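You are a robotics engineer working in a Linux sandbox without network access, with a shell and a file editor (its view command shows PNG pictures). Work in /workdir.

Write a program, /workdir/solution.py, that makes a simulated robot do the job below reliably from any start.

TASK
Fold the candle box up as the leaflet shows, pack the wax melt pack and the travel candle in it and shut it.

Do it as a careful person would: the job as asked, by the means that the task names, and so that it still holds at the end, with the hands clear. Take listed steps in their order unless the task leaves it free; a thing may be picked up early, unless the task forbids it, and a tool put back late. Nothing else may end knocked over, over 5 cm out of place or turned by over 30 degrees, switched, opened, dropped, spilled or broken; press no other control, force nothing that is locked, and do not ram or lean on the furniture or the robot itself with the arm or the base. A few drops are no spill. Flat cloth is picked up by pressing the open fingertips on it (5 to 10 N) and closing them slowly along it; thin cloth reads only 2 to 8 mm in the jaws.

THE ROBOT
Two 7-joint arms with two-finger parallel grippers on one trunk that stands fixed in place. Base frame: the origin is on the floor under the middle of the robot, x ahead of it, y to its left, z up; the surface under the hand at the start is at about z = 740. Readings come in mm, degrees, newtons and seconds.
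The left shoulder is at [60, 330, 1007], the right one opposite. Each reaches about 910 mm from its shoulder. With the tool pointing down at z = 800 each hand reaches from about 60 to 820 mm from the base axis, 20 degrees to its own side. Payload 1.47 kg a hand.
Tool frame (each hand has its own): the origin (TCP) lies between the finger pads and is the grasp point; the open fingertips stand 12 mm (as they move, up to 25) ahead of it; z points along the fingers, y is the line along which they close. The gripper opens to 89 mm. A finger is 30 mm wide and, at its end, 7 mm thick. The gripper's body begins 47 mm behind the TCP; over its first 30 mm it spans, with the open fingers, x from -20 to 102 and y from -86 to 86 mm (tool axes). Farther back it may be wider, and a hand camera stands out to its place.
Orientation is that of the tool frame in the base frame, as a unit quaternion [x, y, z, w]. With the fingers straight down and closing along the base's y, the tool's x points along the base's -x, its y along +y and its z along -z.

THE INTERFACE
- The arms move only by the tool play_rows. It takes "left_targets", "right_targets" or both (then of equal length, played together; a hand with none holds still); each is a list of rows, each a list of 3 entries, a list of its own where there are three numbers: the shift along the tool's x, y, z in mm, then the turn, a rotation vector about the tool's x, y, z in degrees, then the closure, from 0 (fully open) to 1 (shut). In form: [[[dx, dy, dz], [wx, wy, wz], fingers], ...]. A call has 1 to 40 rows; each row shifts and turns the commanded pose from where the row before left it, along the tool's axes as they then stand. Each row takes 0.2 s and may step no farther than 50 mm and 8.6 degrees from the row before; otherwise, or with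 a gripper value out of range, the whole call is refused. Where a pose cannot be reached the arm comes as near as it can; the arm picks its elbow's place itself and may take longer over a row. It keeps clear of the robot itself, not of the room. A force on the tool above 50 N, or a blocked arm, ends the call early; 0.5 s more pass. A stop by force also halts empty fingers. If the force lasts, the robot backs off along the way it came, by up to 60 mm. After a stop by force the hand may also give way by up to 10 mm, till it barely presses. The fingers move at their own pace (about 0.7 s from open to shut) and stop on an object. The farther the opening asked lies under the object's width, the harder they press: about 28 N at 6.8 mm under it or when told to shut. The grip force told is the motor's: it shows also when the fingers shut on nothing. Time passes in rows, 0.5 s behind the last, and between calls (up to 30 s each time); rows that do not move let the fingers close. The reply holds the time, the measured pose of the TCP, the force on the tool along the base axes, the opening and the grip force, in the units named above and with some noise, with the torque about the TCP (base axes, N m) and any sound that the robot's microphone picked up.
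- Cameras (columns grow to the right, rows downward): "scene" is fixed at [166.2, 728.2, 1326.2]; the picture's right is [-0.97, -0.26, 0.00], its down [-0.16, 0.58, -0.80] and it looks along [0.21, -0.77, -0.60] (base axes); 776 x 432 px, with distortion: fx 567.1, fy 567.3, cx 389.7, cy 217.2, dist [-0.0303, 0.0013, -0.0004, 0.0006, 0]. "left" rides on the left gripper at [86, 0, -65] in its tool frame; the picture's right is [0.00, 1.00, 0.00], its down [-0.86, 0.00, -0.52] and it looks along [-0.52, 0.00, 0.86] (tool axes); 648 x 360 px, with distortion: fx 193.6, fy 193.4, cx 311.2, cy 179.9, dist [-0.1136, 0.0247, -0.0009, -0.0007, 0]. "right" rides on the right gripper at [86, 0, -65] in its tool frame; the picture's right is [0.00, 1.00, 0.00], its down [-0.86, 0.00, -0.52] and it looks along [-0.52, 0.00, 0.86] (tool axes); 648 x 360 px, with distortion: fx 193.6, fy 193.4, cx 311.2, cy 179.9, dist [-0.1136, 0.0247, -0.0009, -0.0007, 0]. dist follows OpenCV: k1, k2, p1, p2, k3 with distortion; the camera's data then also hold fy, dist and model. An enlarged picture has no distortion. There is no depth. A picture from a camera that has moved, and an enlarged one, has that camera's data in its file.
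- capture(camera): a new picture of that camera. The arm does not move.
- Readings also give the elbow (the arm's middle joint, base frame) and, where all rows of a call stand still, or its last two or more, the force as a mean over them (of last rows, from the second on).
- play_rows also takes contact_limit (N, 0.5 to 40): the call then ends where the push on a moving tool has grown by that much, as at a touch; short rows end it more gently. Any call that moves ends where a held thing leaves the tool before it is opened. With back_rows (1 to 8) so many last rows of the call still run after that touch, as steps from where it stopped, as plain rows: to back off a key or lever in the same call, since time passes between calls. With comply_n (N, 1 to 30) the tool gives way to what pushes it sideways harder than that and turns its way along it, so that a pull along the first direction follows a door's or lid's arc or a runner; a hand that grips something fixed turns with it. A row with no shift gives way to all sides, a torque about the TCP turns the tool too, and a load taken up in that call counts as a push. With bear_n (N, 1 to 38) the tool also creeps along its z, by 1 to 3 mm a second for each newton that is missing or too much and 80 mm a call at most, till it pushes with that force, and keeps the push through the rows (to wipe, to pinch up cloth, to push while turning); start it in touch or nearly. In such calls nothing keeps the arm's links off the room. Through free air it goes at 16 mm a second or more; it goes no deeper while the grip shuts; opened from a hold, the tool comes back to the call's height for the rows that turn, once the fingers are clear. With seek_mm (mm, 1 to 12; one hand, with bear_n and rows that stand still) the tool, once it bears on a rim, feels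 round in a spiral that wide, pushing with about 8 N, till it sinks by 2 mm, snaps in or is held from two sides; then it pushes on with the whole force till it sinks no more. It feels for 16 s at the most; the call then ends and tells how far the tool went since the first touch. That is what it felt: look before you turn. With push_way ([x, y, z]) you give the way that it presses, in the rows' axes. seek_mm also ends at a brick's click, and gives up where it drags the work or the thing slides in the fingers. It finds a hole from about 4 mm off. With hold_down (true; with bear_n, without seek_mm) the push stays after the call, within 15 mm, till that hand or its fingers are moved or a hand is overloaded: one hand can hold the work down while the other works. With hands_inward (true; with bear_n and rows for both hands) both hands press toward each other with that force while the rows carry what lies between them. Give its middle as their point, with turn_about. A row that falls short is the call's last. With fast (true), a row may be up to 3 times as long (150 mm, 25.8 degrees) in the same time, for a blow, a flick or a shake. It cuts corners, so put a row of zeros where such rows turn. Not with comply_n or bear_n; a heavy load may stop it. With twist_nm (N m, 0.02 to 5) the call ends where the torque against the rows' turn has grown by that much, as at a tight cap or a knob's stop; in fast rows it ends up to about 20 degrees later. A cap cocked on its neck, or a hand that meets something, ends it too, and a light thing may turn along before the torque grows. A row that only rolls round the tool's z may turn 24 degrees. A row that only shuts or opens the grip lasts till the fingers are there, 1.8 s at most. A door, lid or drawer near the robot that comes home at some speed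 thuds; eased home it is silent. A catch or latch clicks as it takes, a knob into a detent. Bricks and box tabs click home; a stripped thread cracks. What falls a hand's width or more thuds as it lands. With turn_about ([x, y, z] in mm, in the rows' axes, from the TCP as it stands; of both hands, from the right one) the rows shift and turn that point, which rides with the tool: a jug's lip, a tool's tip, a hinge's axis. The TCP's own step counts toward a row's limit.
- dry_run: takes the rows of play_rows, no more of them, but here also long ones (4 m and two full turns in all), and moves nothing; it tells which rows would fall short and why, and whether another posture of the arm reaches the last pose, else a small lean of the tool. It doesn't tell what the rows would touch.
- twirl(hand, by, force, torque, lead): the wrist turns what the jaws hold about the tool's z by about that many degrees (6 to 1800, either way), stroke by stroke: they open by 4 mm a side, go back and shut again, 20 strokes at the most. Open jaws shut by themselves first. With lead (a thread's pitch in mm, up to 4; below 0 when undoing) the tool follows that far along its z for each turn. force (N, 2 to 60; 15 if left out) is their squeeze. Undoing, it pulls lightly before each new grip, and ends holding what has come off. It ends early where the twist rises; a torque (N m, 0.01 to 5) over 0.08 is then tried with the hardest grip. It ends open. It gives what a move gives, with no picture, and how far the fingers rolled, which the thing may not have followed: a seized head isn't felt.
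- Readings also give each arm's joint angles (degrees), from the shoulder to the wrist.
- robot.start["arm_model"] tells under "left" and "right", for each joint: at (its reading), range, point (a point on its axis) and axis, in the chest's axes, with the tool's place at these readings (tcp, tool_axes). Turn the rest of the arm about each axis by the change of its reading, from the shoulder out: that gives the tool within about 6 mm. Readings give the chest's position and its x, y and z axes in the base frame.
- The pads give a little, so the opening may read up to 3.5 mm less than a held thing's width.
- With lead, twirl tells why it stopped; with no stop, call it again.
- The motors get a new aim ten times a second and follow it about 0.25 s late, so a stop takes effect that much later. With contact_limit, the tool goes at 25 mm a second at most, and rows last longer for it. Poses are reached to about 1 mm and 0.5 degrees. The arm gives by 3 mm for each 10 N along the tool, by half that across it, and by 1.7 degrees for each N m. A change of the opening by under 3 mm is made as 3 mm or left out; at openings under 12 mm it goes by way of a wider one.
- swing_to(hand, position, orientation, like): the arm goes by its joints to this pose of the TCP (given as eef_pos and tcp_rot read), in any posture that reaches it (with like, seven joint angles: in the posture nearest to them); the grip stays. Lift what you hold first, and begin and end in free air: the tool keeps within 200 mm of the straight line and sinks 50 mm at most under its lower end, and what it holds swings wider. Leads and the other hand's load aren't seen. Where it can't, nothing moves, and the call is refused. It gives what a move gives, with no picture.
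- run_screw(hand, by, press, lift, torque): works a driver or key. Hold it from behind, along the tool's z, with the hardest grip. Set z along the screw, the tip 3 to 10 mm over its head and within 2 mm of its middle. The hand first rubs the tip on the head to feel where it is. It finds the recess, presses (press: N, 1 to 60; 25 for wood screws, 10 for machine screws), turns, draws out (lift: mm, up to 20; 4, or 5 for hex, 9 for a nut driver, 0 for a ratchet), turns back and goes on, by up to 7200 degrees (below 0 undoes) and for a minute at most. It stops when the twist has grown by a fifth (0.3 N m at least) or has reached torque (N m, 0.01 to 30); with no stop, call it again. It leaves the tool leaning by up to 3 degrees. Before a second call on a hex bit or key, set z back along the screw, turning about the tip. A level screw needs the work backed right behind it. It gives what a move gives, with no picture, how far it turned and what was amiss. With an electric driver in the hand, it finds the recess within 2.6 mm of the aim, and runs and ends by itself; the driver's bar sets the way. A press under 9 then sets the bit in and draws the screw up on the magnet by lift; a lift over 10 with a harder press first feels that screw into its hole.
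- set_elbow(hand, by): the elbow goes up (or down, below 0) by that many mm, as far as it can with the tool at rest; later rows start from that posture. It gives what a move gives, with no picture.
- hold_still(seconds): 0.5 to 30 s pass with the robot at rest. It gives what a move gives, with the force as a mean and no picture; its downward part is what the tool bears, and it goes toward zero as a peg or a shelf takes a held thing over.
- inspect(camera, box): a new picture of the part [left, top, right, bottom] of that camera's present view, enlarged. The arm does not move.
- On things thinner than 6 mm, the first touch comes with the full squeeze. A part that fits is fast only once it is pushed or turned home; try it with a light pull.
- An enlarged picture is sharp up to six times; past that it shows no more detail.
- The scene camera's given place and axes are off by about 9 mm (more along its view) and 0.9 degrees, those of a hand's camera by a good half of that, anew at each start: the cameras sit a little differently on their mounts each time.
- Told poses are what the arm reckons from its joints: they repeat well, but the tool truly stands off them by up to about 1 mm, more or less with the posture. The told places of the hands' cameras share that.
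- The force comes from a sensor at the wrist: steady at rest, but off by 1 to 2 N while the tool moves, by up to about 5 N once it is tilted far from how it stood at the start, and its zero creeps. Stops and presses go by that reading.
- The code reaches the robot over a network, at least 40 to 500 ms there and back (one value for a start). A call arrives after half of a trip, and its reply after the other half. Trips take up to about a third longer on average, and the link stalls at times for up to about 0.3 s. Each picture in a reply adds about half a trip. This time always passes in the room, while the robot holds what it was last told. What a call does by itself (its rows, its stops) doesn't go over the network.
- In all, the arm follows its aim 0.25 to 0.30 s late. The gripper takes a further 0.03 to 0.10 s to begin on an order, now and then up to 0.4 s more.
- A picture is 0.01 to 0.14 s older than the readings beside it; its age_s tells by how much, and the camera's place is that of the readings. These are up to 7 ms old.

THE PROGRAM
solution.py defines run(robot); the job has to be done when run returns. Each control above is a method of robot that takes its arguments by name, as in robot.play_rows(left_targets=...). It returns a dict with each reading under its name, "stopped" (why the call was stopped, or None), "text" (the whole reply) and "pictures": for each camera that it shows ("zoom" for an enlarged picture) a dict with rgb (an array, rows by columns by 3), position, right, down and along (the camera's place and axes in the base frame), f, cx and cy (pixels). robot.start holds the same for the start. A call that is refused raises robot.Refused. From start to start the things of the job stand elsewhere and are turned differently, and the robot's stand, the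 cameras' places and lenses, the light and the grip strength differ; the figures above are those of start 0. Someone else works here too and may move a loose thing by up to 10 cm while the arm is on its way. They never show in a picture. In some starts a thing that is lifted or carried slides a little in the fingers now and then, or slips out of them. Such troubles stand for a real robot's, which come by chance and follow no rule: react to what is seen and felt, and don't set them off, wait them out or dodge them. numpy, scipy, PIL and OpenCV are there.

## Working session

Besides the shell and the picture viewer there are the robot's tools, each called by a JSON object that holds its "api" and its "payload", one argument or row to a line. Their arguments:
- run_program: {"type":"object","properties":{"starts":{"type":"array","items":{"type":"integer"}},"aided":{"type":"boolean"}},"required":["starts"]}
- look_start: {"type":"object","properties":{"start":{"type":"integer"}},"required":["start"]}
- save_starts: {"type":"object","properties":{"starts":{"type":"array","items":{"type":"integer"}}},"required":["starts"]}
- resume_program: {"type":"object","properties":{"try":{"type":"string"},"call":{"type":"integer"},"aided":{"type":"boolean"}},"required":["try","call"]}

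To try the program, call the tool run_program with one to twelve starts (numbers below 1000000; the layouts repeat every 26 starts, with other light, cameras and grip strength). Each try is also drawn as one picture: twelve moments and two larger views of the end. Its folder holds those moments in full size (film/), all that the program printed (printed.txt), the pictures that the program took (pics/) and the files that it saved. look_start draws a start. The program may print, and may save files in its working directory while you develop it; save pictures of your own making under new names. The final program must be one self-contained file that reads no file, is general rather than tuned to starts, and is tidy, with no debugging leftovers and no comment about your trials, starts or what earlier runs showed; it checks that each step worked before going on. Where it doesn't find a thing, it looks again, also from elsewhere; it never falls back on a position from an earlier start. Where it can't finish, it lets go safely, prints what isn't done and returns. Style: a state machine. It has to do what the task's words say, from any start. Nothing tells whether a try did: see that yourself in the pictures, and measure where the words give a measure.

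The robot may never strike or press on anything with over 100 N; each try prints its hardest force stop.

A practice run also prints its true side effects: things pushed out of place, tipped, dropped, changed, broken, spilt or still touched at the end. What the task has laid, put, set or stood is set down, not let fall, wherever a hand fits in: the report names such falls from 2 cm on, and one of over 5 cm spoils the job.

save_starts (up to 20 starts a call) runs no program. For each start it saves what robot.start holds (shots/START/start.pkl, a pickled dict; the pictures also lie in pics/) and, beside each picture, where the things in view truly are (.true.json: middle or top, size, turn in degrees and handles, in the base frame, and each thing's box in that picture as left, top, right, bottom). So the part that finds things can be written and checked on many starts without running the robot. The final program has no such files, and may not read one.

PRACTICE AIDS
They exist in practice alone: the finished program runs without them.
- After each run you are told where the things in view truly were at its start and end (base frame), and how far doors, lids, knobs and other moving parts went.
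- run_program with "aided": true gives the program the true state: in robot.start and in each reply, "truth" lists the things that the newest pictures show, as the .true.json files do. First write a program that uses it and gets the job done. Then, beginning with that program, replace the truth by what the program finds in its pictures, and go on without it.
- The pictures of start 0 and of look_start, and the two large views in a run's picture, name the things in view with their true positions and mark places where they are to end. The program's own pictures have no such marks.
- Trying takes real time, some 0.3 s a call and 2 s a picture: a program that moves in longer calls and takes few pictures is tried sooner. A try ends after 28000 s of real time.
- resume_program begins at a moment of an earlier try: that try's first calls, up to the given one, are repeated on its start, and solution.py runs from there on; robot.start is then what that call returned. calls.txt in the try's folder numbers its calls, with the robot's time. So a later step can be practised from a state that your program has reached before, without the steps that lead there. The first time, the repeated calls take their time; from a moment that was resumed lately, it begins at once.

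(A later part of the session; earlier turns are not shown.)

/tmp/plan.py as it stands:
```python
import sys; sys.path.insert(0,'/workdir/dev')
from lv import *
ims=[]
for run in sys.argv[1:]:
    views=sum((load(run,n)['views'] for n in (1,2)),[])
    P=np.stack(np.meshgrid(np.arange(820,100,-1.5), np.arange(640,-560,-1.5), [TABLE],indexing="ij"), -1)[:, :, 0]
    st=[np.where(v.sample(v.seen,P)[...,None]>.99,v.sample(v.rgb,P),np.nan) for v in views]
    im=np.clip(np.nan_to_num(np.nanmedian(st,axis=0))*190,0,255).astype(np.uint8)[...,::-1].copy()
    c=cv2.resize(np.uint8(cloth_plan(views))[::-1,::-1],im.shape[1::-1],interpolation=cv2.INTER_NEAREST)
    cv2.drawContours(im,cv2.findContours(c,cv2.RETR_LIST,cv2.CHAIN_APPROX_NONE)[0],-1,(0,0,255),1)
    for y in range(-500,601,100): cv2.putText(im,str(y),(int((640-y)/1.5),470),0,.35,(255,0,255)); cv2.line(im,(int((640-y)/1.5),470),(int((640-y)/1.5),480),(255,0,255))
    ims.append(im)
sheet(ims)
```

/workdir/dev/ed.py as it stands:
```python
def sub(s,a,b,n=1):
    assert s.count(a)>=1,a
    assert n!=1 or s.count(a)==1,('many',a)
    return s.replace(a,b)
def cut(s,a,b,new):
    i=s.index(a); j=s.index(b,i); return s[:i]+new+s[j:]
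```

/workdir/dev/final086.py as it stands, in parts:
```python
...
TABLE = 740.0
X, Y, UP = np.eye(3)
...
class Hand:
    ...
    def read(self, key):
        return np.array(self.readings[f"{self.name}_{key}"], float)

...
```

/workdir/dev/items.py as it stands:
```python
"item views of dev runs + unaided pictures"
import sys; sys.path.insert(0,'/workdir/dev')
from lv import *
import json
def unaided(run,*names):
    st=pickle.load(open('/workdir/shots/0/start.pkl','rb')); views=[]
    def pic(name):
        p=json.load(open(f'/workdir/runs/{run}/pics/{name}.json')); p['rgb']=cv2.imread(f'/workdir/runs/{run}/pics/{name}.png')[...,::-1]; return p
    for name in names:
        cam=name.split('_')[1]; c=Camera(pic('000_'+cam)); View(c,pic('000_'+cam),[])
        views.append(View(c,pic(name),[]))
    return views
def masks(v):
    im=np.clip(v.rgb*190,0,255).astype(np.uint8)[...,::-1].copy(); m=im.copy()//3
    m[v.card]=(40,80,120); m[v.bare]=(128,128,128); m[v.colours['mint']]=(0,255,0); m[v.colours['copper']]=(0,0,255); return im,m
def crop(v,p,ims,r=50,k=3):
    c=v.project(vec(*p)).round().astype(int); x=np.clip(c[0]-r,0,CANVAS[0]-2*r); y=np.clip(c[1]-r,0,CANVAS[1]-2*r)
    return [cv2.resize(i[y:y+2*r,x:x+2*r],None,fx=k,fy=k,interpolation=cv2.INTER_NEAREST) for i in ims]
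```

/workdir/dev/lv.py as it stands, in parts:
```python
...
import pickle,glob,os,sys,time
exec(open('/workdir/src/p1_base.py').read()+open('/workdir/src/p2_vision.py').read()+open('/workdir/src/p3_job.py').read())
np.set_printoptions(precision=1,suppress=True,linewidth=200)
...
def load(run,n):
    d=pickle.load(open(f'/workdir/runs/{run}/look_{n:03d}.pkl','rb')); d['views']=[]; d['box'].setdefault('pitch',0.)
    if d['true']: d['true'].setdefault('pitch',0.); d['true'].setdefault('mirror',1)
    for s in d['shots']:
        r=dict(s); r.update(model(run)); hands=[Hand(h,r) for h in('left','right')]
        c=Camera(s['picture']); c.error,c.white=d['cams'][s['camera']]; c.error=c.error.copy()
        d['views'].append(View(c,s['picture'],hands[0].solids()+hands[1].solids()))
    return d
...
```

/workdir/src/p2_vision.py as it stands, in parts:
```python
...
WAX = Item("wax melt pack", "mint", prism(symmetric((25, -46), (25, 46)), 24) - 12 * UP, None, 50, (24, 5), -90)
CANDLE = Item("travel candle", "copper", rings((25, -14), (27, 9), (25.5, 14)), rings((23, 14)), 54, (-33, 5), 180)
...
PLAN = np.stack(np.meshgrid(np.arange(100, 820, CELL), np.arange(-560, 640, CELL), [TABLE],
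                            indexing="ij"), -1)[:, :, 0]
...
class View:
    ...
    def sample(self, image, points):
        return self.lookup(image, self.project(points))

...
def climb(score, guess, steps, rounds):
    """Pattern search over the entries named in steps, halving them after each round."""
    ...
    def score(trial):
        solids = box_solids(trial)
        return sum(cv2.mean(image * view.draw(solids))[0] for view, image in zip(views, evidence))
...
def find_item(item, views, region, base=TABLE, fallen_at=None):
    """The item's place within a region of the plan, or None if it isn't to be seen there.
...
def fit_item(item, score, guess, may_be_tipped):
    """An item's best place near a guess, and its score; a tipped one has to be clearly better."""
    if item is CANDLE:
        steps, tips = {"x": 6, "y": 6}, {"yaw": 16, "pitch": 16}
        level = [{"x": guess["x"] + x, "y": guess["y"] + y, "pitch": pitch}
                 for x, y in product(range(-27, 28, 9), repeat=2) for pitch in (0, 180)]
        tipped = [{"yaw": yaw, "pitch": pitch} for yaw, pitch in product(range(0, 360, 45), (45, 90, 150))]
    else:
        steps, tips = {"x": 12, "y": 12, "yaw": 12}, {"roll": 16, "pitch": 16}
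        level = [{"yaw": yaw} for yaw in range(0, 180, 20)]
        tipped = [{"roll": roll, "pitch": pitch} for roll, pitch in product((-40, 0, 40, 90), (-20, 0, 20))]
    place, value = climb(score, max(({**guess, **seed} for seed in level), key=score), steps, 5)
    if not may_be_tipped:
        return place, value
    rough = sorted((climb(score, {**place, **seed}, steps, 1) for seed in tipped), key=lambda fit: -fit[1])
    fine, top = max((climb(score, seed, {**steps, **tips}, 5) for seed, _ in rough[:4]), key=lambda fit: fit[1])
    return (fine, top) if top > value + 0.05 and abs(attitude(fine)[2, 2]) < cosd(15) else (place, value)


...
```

View /tmp/sheet.png

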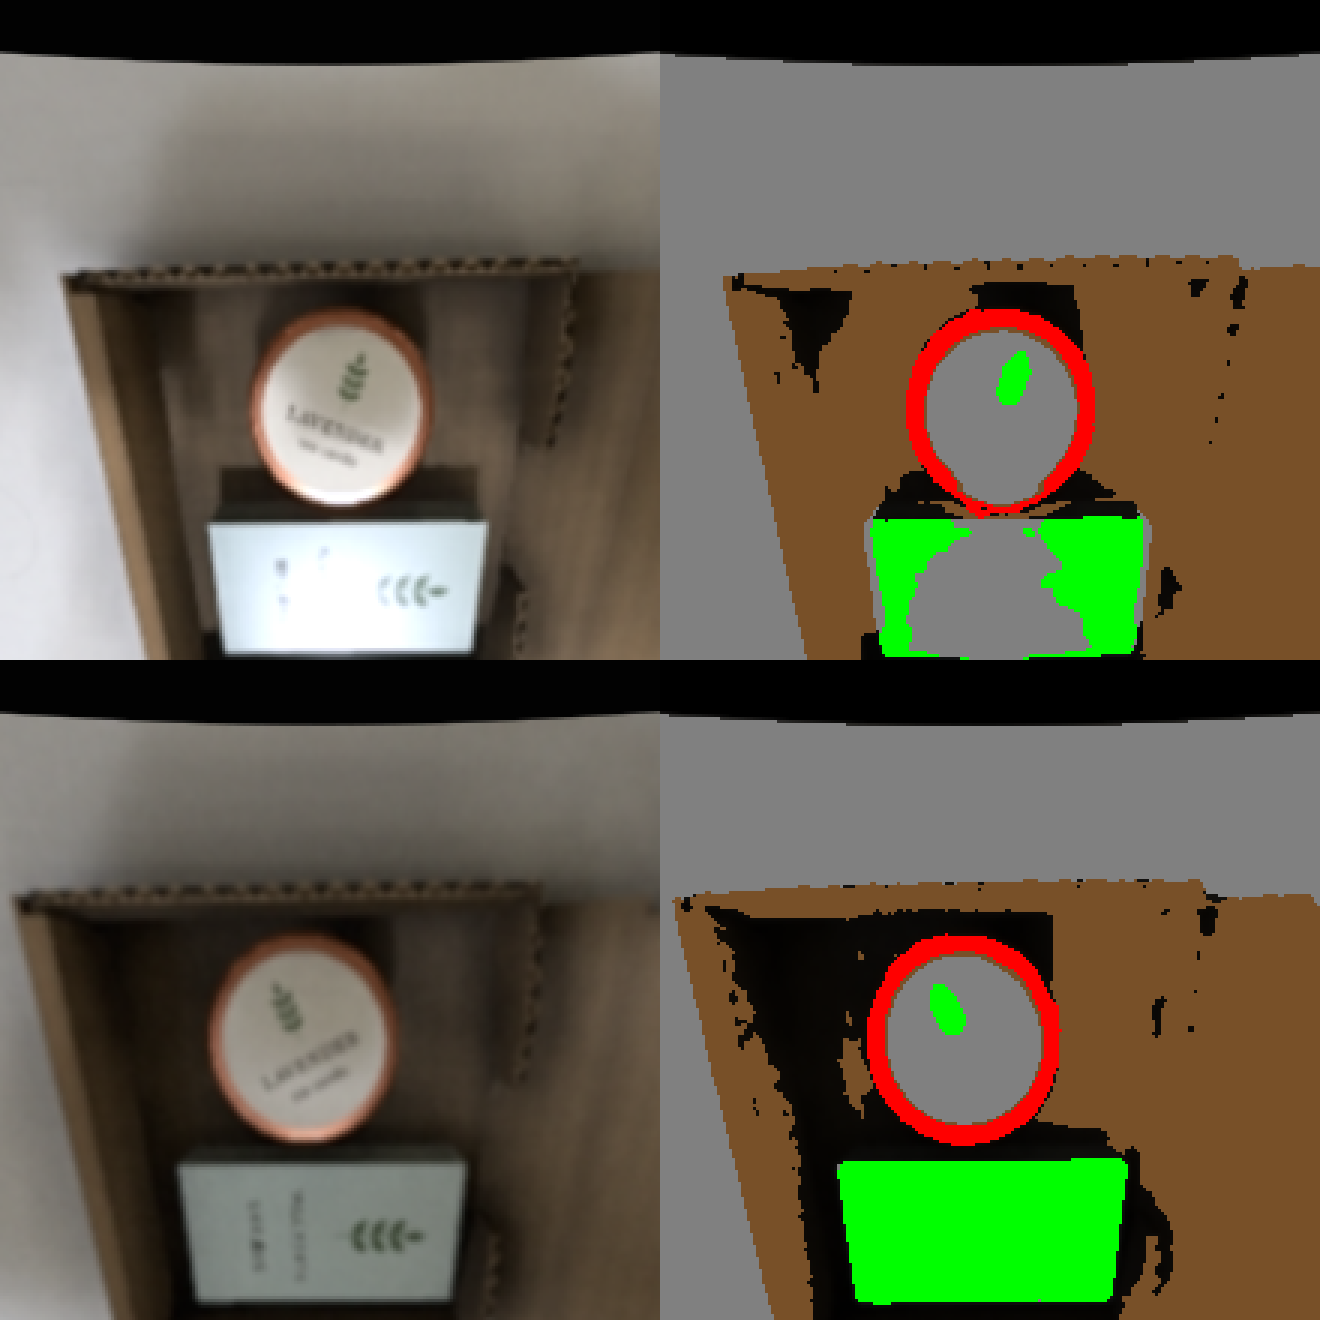

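```bash
cd /workdir; cat > /tmp/s5.py <<'E'
import sys; sys.path.insert(0,'/workdir/dev')
from items import *
_fit=fit_item
def fit_item(item,score,guess,t):
    r=_fit(item,score,guess,t); 
    best=max((score({**guess,'x':guess['x']+x,'y':guess['y']+y}),x,y) for x in range(-36,37,2) for y in range(-36,37,2))
    print('  guess',guess['x'],guess['y'],'->',r,'brute',best); return r
for run,name in (('086_start241','315_left'),('086_start243','310_left')):
    v,=unaided(run,name); print(run)
    plan=v.sample(v.colours['copper']&v.seen,PLAN+UP*16.6); d=(cv2.GaussianBlur(plan,(0,0),5)-cv2.GaussianBlur(plan,(0,0),12)); print(' density',d.max())
    print(find_item(CANDLE,[v],(PLAN[...,0]>200)&(PLAN[...,0]<700)&(abs(PLAN[...,1])<350),TABLE+2.6))
E
python /tmp/s5.py
```

```text
086_start241
 density 0.08730036
None
086_start243
 density 0.088132486
{'yaw': 0.0, 'roll': 0.0, 'pitch': 0, 'x': np.float64(449.75), 'y': np.float64(30.5), 'z': 742.6}
```

```bash
cd /workdir; sed -i 's/^for run,name/import lv; lv.fit_item=fit_item\nfor run,name/' /tmp/s5.py; python /tmp/s5.py; cat dev/itemstats.py | head -30
```

```text
086_start241
 density 0.08730036
  guess 376.0 116.0 -> ({'yaw': 0.0, 'roll': 0.0, 'pitch': 180, 'x': np.float64(372.25), 'y': np.float64(103.25), 'z': 742.6}, np.float64(0.21357519016968987)) brute (np.float64(0.6), -4, -12)
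None
086_start243
 density 0.088132486
  guess 440.0 32.0 -> ({'yaw': 0.0, 'roll': 0.0, 'pitch': 0, 'x': np.float64(449.75), 'y': np.float64(30.5), 'z': 742.6}, np.float64(0.6853265479219678)) brute (np.float64(0.6644295302013423), 10, -2)
{'yaw': 0.0, 'roll': 0.0, 'pitch': 0, 'x': np.float64(449.75), 'y': np.float64(30.5), 'z': 742.6}
import sys; sys.path.insert(0,'/workdir/dev')
from items import *
rows=[]
for d in sorted(glob.glob('/workdir/runs/0[678]*_start*')):
    run=os.path.basename(d)
    if int(run[:3])<63: continue
    for f in sorted(glob.glob(d+'/look_*.pkl')):
        n=int(f[-7:-4])
        if n<14 and n not in(1,2): continue
        L=pickle.load(open(f,'rb'))
        if L['state'] not in('pack_candle','survey') or not L['true']: continue
        try: L=load(run,n)
        except Exception as e: continue
        t=L['truth'].get('travel candle')
        if not t: continue
        place=dict(x=t['centre'][0],y=t['centre'][1],z=t['centre'][2]-14,yaw=0)
        if place['z']>750: continue
        for v in L['views']:
            r,g,b=np.log(v.rgb).transpose(2,0,1); ruddy,warm=r-g,g-b
            inner=v.draw([placed(CANDLE.shape,place)])>0; ring=inner&(v.draw([placed(CANDLE.label,place)])==0)&v.seen
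            far=cv2.dilate(np.uint8(inner),np.ones((11,11)))==0
            card=(v.draw(box_solids(L['true']))>0)&far&v.seen&(ruddy>.05)&(g>-1.8)
            if ring.sum()<50 or card.sum()<300: continue
            rows.append((run,n,L['state'],place['z'],np.c_[ruddy[ring],warm[ring],g[ring]][::max(1,ring.sum()//400)],np.c_[ruddy[card],warm[card],g[card]][::max(1,card.sum()//1500)]))
pickle.dump(rows,open('/tmp/itemstats.pkl','wb')); print(len(rows))
```

```bash
cd /workdir; python - <<'E'
exec(open('/workdir/dev/ed.py').read())
p='/workdir/src/p2_vision.py'; s=open(p).read()
s=sub(s,'''        level = [{"x": guess["x"] + x, "y": guess["y"] + y, "pitch": pitch}
                 for x, y in product(range(-27, 28, 9), repeat=2) for pitch in (0, 180)]
''','''        level = [[{"x": guess["x"] + x, "y": guess["y"] + y, "pitch": pitch}
                  for x, y in product(range(-27, 28, 9), repeat=2)] for pitch in (0, 180)]
''')
s=sub(s,'''        level = [{"yaw": yaw} for yaw in range(0, 180, 20)]
''','''        level = [[{"yaw": yaw} for yaw in range(0, 180, 20)]]
''')
s=sub(s,'''    place, value = climb(score, max(({**guess, **seed} for seed in level), key=score), steps, 5)
''','''    starts = [max(({**guess, **seed} for seed in seeds), key=score) for seeds in level]
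    place, value = max((climb(score, start, steps, 5) for start in starts), key=lambda fit: fit[1])
''')
open(p,'w').write(s)
E
cat > /tmp/s6.py <<'E'
import sys; sys.path.insert(0,'/workdir/dev')
from items import *
import lv
_fit=fit_item; last=[]
def fit_item(item,score,guess,t):
    r=_fit(item,score,guess,t); last.append(r[1]); return r
lv.fit_item=fit_item
for d in sorted(glob.glob('/workdir/runs/077_*')+glob.glob('/workdir/runs/083_*')+glob.glob('/workdir/runs/086_*')):
    run=os.path.basename(d); fs=sorted(glob.glob(d+'/pics/*.json')); out=[]
    nums=[int(os.path.basename(f)[:3]) for f in fs]
    for f,n in zip(fs,nums):
        if n<200 or n-1 in nums or n+1 in nums: continue
        z=json.load(open(f))['position'][2]
        if not(940<z<952 or 865<z<875 or 912<z<921): continue
        v,=unaided(run,os.path.basename(f)[:-5]); reg=np.hypot(PLAN[...,0]-v.position[0],PLAN[...,1]-v.position[1])<170; sc=[]
        for it in(WAX,CANDLE):
            last.clear(); p=find_item(it,[v],reg,TABLE+2.6*(z>935)); sc.append(max(last+[0]))
        out.append('%d%s %.2f/%.2f'%(n,'B' if z>935 else '',*sc))
    print(run,' | '.join(out),flush=True)
E
OMP_NUM_THREADS=1 python /tmp/s6.py
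```

```text
077_start213 281 0.94/0.42 | 283 0.95/0.54 | 296B 0.93/0.84 | 304 0.02/0.75 | 306 0.00/0.81 | 318 0.72/0.74 | 320 0.66/0.77 | 332B 0.92/0.71
077_start214 253 0.88/0.00 | 255 0.86/0.00 | 268 0.88/0.00 | 271 0.85/0.00 | 283B 0.91/0.76 | 292 0.02/0.77 | 294 0.02/0.81 | 306B 0.92/0.70
077_start215 271 0.87/0.00 | 273 0.87/0.00 | 286B 0.93/0.71 | 294 0.00/0.71 | 296 0.01/0.67 | 309B 0.92/0.68
077_start216 256 0.88/0.00 | 258 0.76/0.00 | 281 0.84/0.00 | 283 0.79/0.56 | 295B 0.90/0.74 | 304 0.02/0.70 | 306 0.02/0.68 | 318B 0.93/0.66
077_start217 257 0.89/0.00 | 259 0.86/0.00 | 272B 0.95/0.82 | 280 0.02/0.76 | 282 0.03/0.83 | 295B 0.95/0.76
077_start218 274 0.94/0.00 | 276 0.92/0.00 | 289B 0.94/0.89 | 299 0.34/0.61 | 302 0.02/0.59 | 314B 0.89/0.56
077_start219 260 0.88/0.00 | 262 0.87/0.00 | 275B 0.94/0.80 | 284 0.02/0.79 | 286 0.02/0.78 | 298B 0.93/0.72
077_start220 284 0.96/0.00 | 286 0.96/0.00 | 299B 0.97/0.79 | 307 0.00/0.79 | 309 0.02/0.82 | 322B 0.94/0.67
077_start221 
077_start222 257 0.86/0.00 | 259 0.88/0.00 | 272B 0.92/0.88 | 280 0.02/0.74 | 282 0.02/0.73 | 308 0.02/0.76 | 310 0.00/0.86 | 322 0.02/0.75 | 324 0.00/0.75 | 343B 0.94/0.76
077_start223 347 0.89/0.00 | 349 0.89/0.00 | 361B 0.95/0.89 | 369 0.02/0.76 | 372 0.20/0.75 | 384B 0.91/0.73
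077_start224 259 0.90/0.00 | 261 0.91/0.00 | 274B 0.90/0.92 | 284 0.02/0.74 | 286 0.02/0.67 | 299B 0.88/0.80
083_start225 260 0.93/0.00 | 262 0.95/0.00 | 275B 0.96/0.89 | 286 0.02/0.80 | 288 0.02/0.84 | 301B 0.93/0.69
083_start226 264 0.92/0.00 | 266 0.91/0.00 | 279B 0.93/0.89 | 287 0.00/0.66 | 289 0.00/0.65 | 302B 0.92/0.68
083_start227 260 0.88/0.00 | 262 0.87/0.00 | 275B 0.95/0.74 | 283 0.02/0.76 | 285 0.00/0.76
083_start228 261 0.89/0.00 | 263 0.85/0.73 | 276B 0.96/0.00 | 299 0.02/0.72 | 301 0.02/0.75 | 314B 0.93/0.75
083_start229 260 0.94/0.00 | 262 0.95/0.00 | 275B 0.99/0.85 | 283 0.02/0.80 | 285 0.02/0.84 | 298B 0.93/0.69
083_start230 272 0.89/0.00 | 274 0.88/0.00 | 287B 0.93/0.89 | 295 0.02/0.77 | 297 0.27/0.83 | 310B 0.93/0.75
083_start231 268 0.90/0.00 | 270 0.90/0.00 | 284 0.89/0.00 | 286 0.89/0.00 | 299B 0.94/0.87 | 309 0.02/0.79 | 311 0.02/0.84 | 324B 0.95/0.76
083_start232 261 0.87/0.00 | 263 0.89/0.00 | 276B 0.92/0.90 | 284 0.02/0.74 | 286 0.05/0.71 | 299B 0.90/0.76 | 377B 0.07/0.00
083_start234 277 0.92/0.97 | 279 0.92/0.00 | 293 0.93/0.88 | 295 0.93/0.89 | 307B 0.97/0.83 | 316 0.00/0.80 | 318 0.00/0.82 | 330B 0.95/0.73
083_start235 264 0.90/0.00 | 267 0.85/0.00 | 279B 0.91/0.72 | 288 0.02/0.72 | 290 0.00/0.67 | 302B 0.92/0.68 | 388B 0.07/0.00
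083_start237 280 0.91/0.00 | 282 0.89/0.00 | 295B 0.92/0.79 | 303 0.03/0.64 | 305 0.03/0.58 | 318B 0.88/0.65
083_start247 275 0.86/0.00 | 277 0.85/0.00 | 290B 0.88/0.81 | 300 0.00/0.76 | 302 0.00/0.83 | 315B 0.94/0.66 | 330 0.96/0.66 | 332 0.95/0.70 | 345B 0.93/0.59 | 356 0.86/0.52 | 358 0.71/0.40 | 371B 0.88/0.55
086_start233 
086_start236 
086_start238 
086_start239 345 0.93/0.41 | 347 0.93/0.00 | 360B 0.95/0.90 | 368 0.02/0.77 | 370 0.02/0.79 | 383B 0.84/0.68
086_start240 254 0.89/0.00 | 256 0.90/0.00 | 294 0.90/0.00 | 296 0.91/0.00 | 309B 0.92/0.86 | 317 0.02/0.70 | 319 0.02/0.65 | 332B 0.57/0.52
086_start241 277 0.85/0.00 | 279 0.83/0.00 | 292B 0.94/0.69 | 300 0.02/0.71 | 302 0.02/0.67 | 315B 0.35/0.67 | 339 0.85/0.52 | 341 0.87/0.43 | 353B 0.32/0.65
086_start242 263 0.90/0.00 | 265 0.89/0.00 | 278B 0.93/0.86 | 286 0.02/0.73 | 288 0.02/0.69 | 301B 0.50/0.68
086_start243 272 0.92/0.00 | 274 0.91/0.00 | 287B 0.98/0.92 | 295 0.02/0.70 | 297 0.02/0.69 | 310B 0.99/0.69 | 333 0.98/0.63 | 335 0.99/0.56 | 348B 0.99/0.67
086_start244 270 0.88/0.00 | 272 0.85/0.00 | 285B 0.88/0.93 | 295 0.02/0.76 | 297 0.02/0.77 | 310B 0.70/0.72
086_start245 261 0.96/0.00 | 263 0.95/0.00 | 275B 0.98/0.91 | 284 0.02/0.72 | 286 0.02/0.70 | 299B 0.92/0.67
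086_start246 259 0.89/0.00 | 261 0.86/0.00 | 274B 0.96/0.79 | 288 0.02/0.73 | 290 0.02/0.78 | 303B 0.59/0.61
086_start249 309 0.95/0.00 | 312 0.94/0.00 | 324B 0.97/0.00 | 333 0.02/0.77 | 335 0.19/0.80 | 343 0.02/0.78 | 345 0.02/0.78 | 357B 0.86/0.64
```

View /workdir/runs/086_start236/film.png

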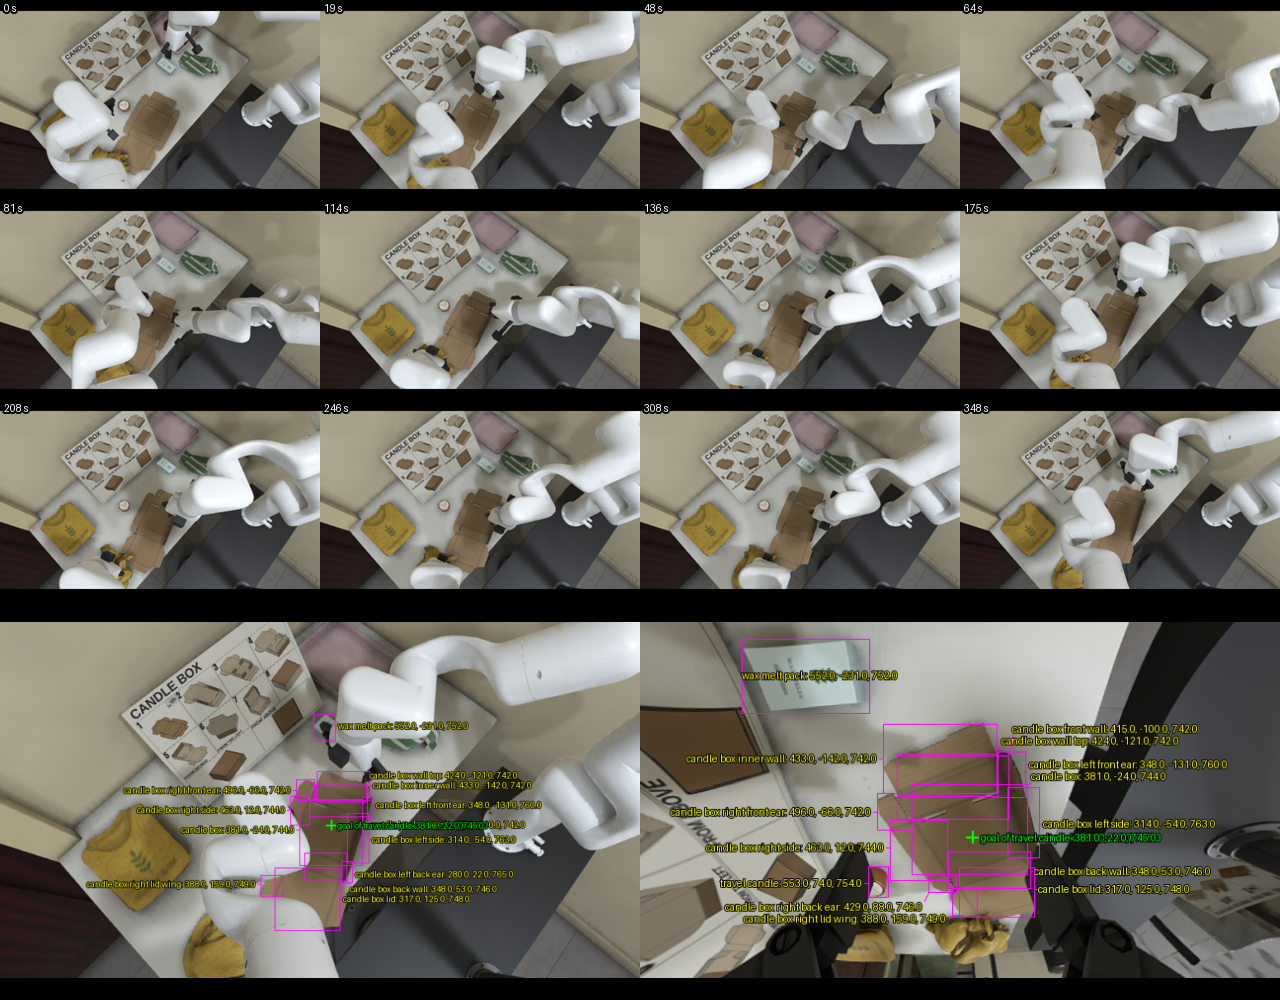

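```bash
cd /workdir; ls -d runs/070* runs/071* runs/076* runs/082*| tr '\n' ' '; cat dev/cl.sh; for d in runs/070*; do echo "== $d"; cut -c1-210 $d/printed.txt | tail -7; done
```

```text
runs/070_start103 runs/070_start54 runs/070_start56 runs/070_start77 runs/070_start80 runs/070_start82 runs/071_start103 runs/071_start54 runs/071_start56 runs/071_start77 runs/071_start78 runs/071_start80 runs/071_start82 runs/071_start86 runs/076_start103 runs/076_start106 runs/076_start108 runs/076_start129 runs/076_start54 runs/076_start56 runs/076_start77 runs/076_start80 runs/076_start82 runs/082_start103 runs/082_start325 runs/082_start329 runs/082_start331 runs/082_start333 runs/082_start335 runs/082_start336 runs/082_start54 runs/082_start56 runs/082_start77 runs/082_start80 runs/082_start82 # cl.sh RUN FROMWORD STARTS... : compact cloth log
r=$1; w=$2; shift 2
for n in "$@"; do echo "--- $n"; sed -n "/$w/,/^end/p" runs/${r}_start$n/log.txt | head -${H:-44} | sed -E 's/ t[0-9]+//; s/-shirt\[[^]]*\]//; s/box\[[^]]*\]//; s/@\[[^]]*\]//g; s/ (L|R)(S|FE|BE|W)=-?[0-9]+//g; s/ (FW|WT|IW|BW)=-?[0-9]+//g; s/ K \[.*//; s/w[23]\.[0-9] //' | tr '\n' '|' | sed -E 's/\| c /  c/g; s/ +/ /g' | tr '|' '\n' | cut -c1-150; done
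== runs/070_start103
The box is folded, packed and shut.
== runs/070_start54
crease_near_side: stopped in row 1 (right hand): the force on the tool passed its limit at 57 N (the readings are from after the stop); the commanded pose is now the measured one.
Not done: crease near side and the steps after it.
== runs/070_start56
The box is folded, packed and shut.
== runs/070_start77
The box is folded, packed and shut.
== runs/070_start80
The box is folded, packed and shut.
== runs/070_start82
crease_near_side: stopped in row 1 (right hand): the force on the tool passed its limit at 50 N (the readings are from after the stop); the commanded pose is now the measured one.
Not done: crease near side and the steps after it.
```

```bash
cd /workdir; cat dev/exp_peel2.py; cat dev/plan.py
```

```text
import json
def start_number(s):
    p = s.robot.start['pictures']; key = np.concatenate([np.array(p[c]['rgb']).mean((0, 1)) for c in ('left', 'right', 'scene')])
    m = json.load(open('/workdir/dev/startkeys.json')); return int(min(m, key=lambda n: np.abs(m[n] - key).sum()))
def corners(s, tag=''):
    t, b = s.truth.get('yellow t-shirt'), s.true_box()
    if t and b:
        keep = s.box; s.box = b
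        s.log('    c', tag, *[s.to_box(vec(*c)).round().astype(int) for c in t['own_corners'][1:3]], 'K', s.tip(s.left).round().astype(int), 'F', s.tip(s.right).round().astype(int)); s.box = keep
def snap(s, name):
    for h in s.hands:
        r = s.call('capture', camera=h.name); cv2.imwrite(f'x_{name}_{h.name}.png', np.array(r['pictures'][h.name]['rgb']).astype(np.uint8)[..., ::-1])
def peel(s):
    n = start_number(s); v = (n // 26 - 2) % 4; s.log('START', n, 'variant', v); t0 = time.time()
    left, right = s.hands; x, y, _ = s.to_box(s.snag); s.script = []; s.fresh = {}
    px, py = (np.clip(x, -50, 50), min(y, 210)) if v == 0 else (np.clip(x, -35, 35), y - 25)
    def over_cloth(x, y, height, width): return s.way((x, y, height), tool(90, 20, 90), width)
    def over_lid(height, back=0): return s.way((px, py - 32 - back, height), tool(180, 35, -90), 0)
    s.approach({left: over_cloth(x, y, 120, 60), right: over_lid(110, 70)})
    s.log('snag', x, y); corners(s)
    s.move(left, over_cloth(x, y, 45, 60)); s.move(left, over_cloth(x, y, 5, 60), contact_limit=6, step=4)
    height = s.tip(left)[2]
    s.move(left, *(over_cloth(x, y, height - sink, width) for sink, width in enumerate(np.linspace(48, 0, 4))))
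    z = height + 14
    s.play({left: [over_cloth(x, y, height + 4, 0), over_cloth(px, py, z, 0)], right: [over_lid(40, 50), over_lid(14, 25)]}, step=12); corners(s, 'lifted')
    s.move(right, over_lid(9)); most = 0
    while z < 150 and time.time() - t0 < 2400:
        f = -left.force[2]; most = max(most, f)
        if f > 38 or right.force[2] > 44 or left.width < .8: break
        z += 14 if f < 2 else 8 if f < 20 else 5
        s.move(left, over_cloth(px, py, z, 0), step=8); corners(s, round(z))
    snap(s, 'up'); s.log('MOST', most)
    s.play({left: [over_cloth(x, y, height + 8, 0)], right: [over_lid(60, 60)]}, step=20); corners(s, 'down')
    return 'done'
Dev.crease_near_side = peel
Rehearsal.plan = lambda s, state: None
"plan.py RUN_startS:LOOK:cam ... : box-frame plan views of the lid end"
import sys,pickle,cv2,numpy as np
exec(open('/workdir/src/p1_base.py').read()+open('/workdir/src/p2_vision.py').read())
tiles=[]
for a in sys.argv[1:]:
    run,k,cam=a.split(':'); d=pickle.load(open(f'/workdir/runs/{run}/look_{int(k):03d}.pkl','rb'))
    s=[s for s in d['shots'] if s['camera']==cam][0]; p=s['picture']; b=d['true']; b['mirror']=-1 if cosd(b['yaw'])>0 else 1
    c=Camera(p)
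    last=pickle.load(open(sorted(__import__('glob').glob(f'/workdir/runs/{run}/look_*.pkl'))[-1],'rb'))
    c.error,c.white=last['cams'][cam]
    v=View(c,p,[])
    X_,Y_=np.meshgrid(np.arange(-130,130,.5),np.arange(330,110,-.5))
    P=vec(b['x'],b['y'],TABLE)+np.stack([X_,Y_,0*X_+3],-1)@box_axes(b).T
    im=v.sample(v.rgb.astype(np.float32),P)
    im=np.clip(im*(215/np.percentile(im,95)),0,255).astype(np.uint8)
    px=lambda x,y:(int((x+130)*2),int((330-y)*2))
    for q in (((-64.4,110),(-64.4,221)),((64.4,110),(64.4,221)),((-64.4,221),(64.4,221))): cv2.line(im,px(*q[0]),px(*q[1]),(0,0,255),1)
    for t in d['truth'].get('yellow t-shirt',{}).get('own_corners',[]):
        x,y,_=box_axes(b).T@(vec(*t)-vec(b['x'],b['y'],TABLE)); cv2.circle(im,px(x,y),4,(255,0,0),1)
    cv2.putText(im,a,(5,14),0,.45,(255,0,0),1); tiles.append(im)
while len(tiles)%3: tiles.append(0*tiles[0])
cv2.imwrite('/tmp/sheet.png',np.vstack([np.hstack(tiles[i:i+3]) for i in range(0,len(tiles),3)])[...,::-1])
```

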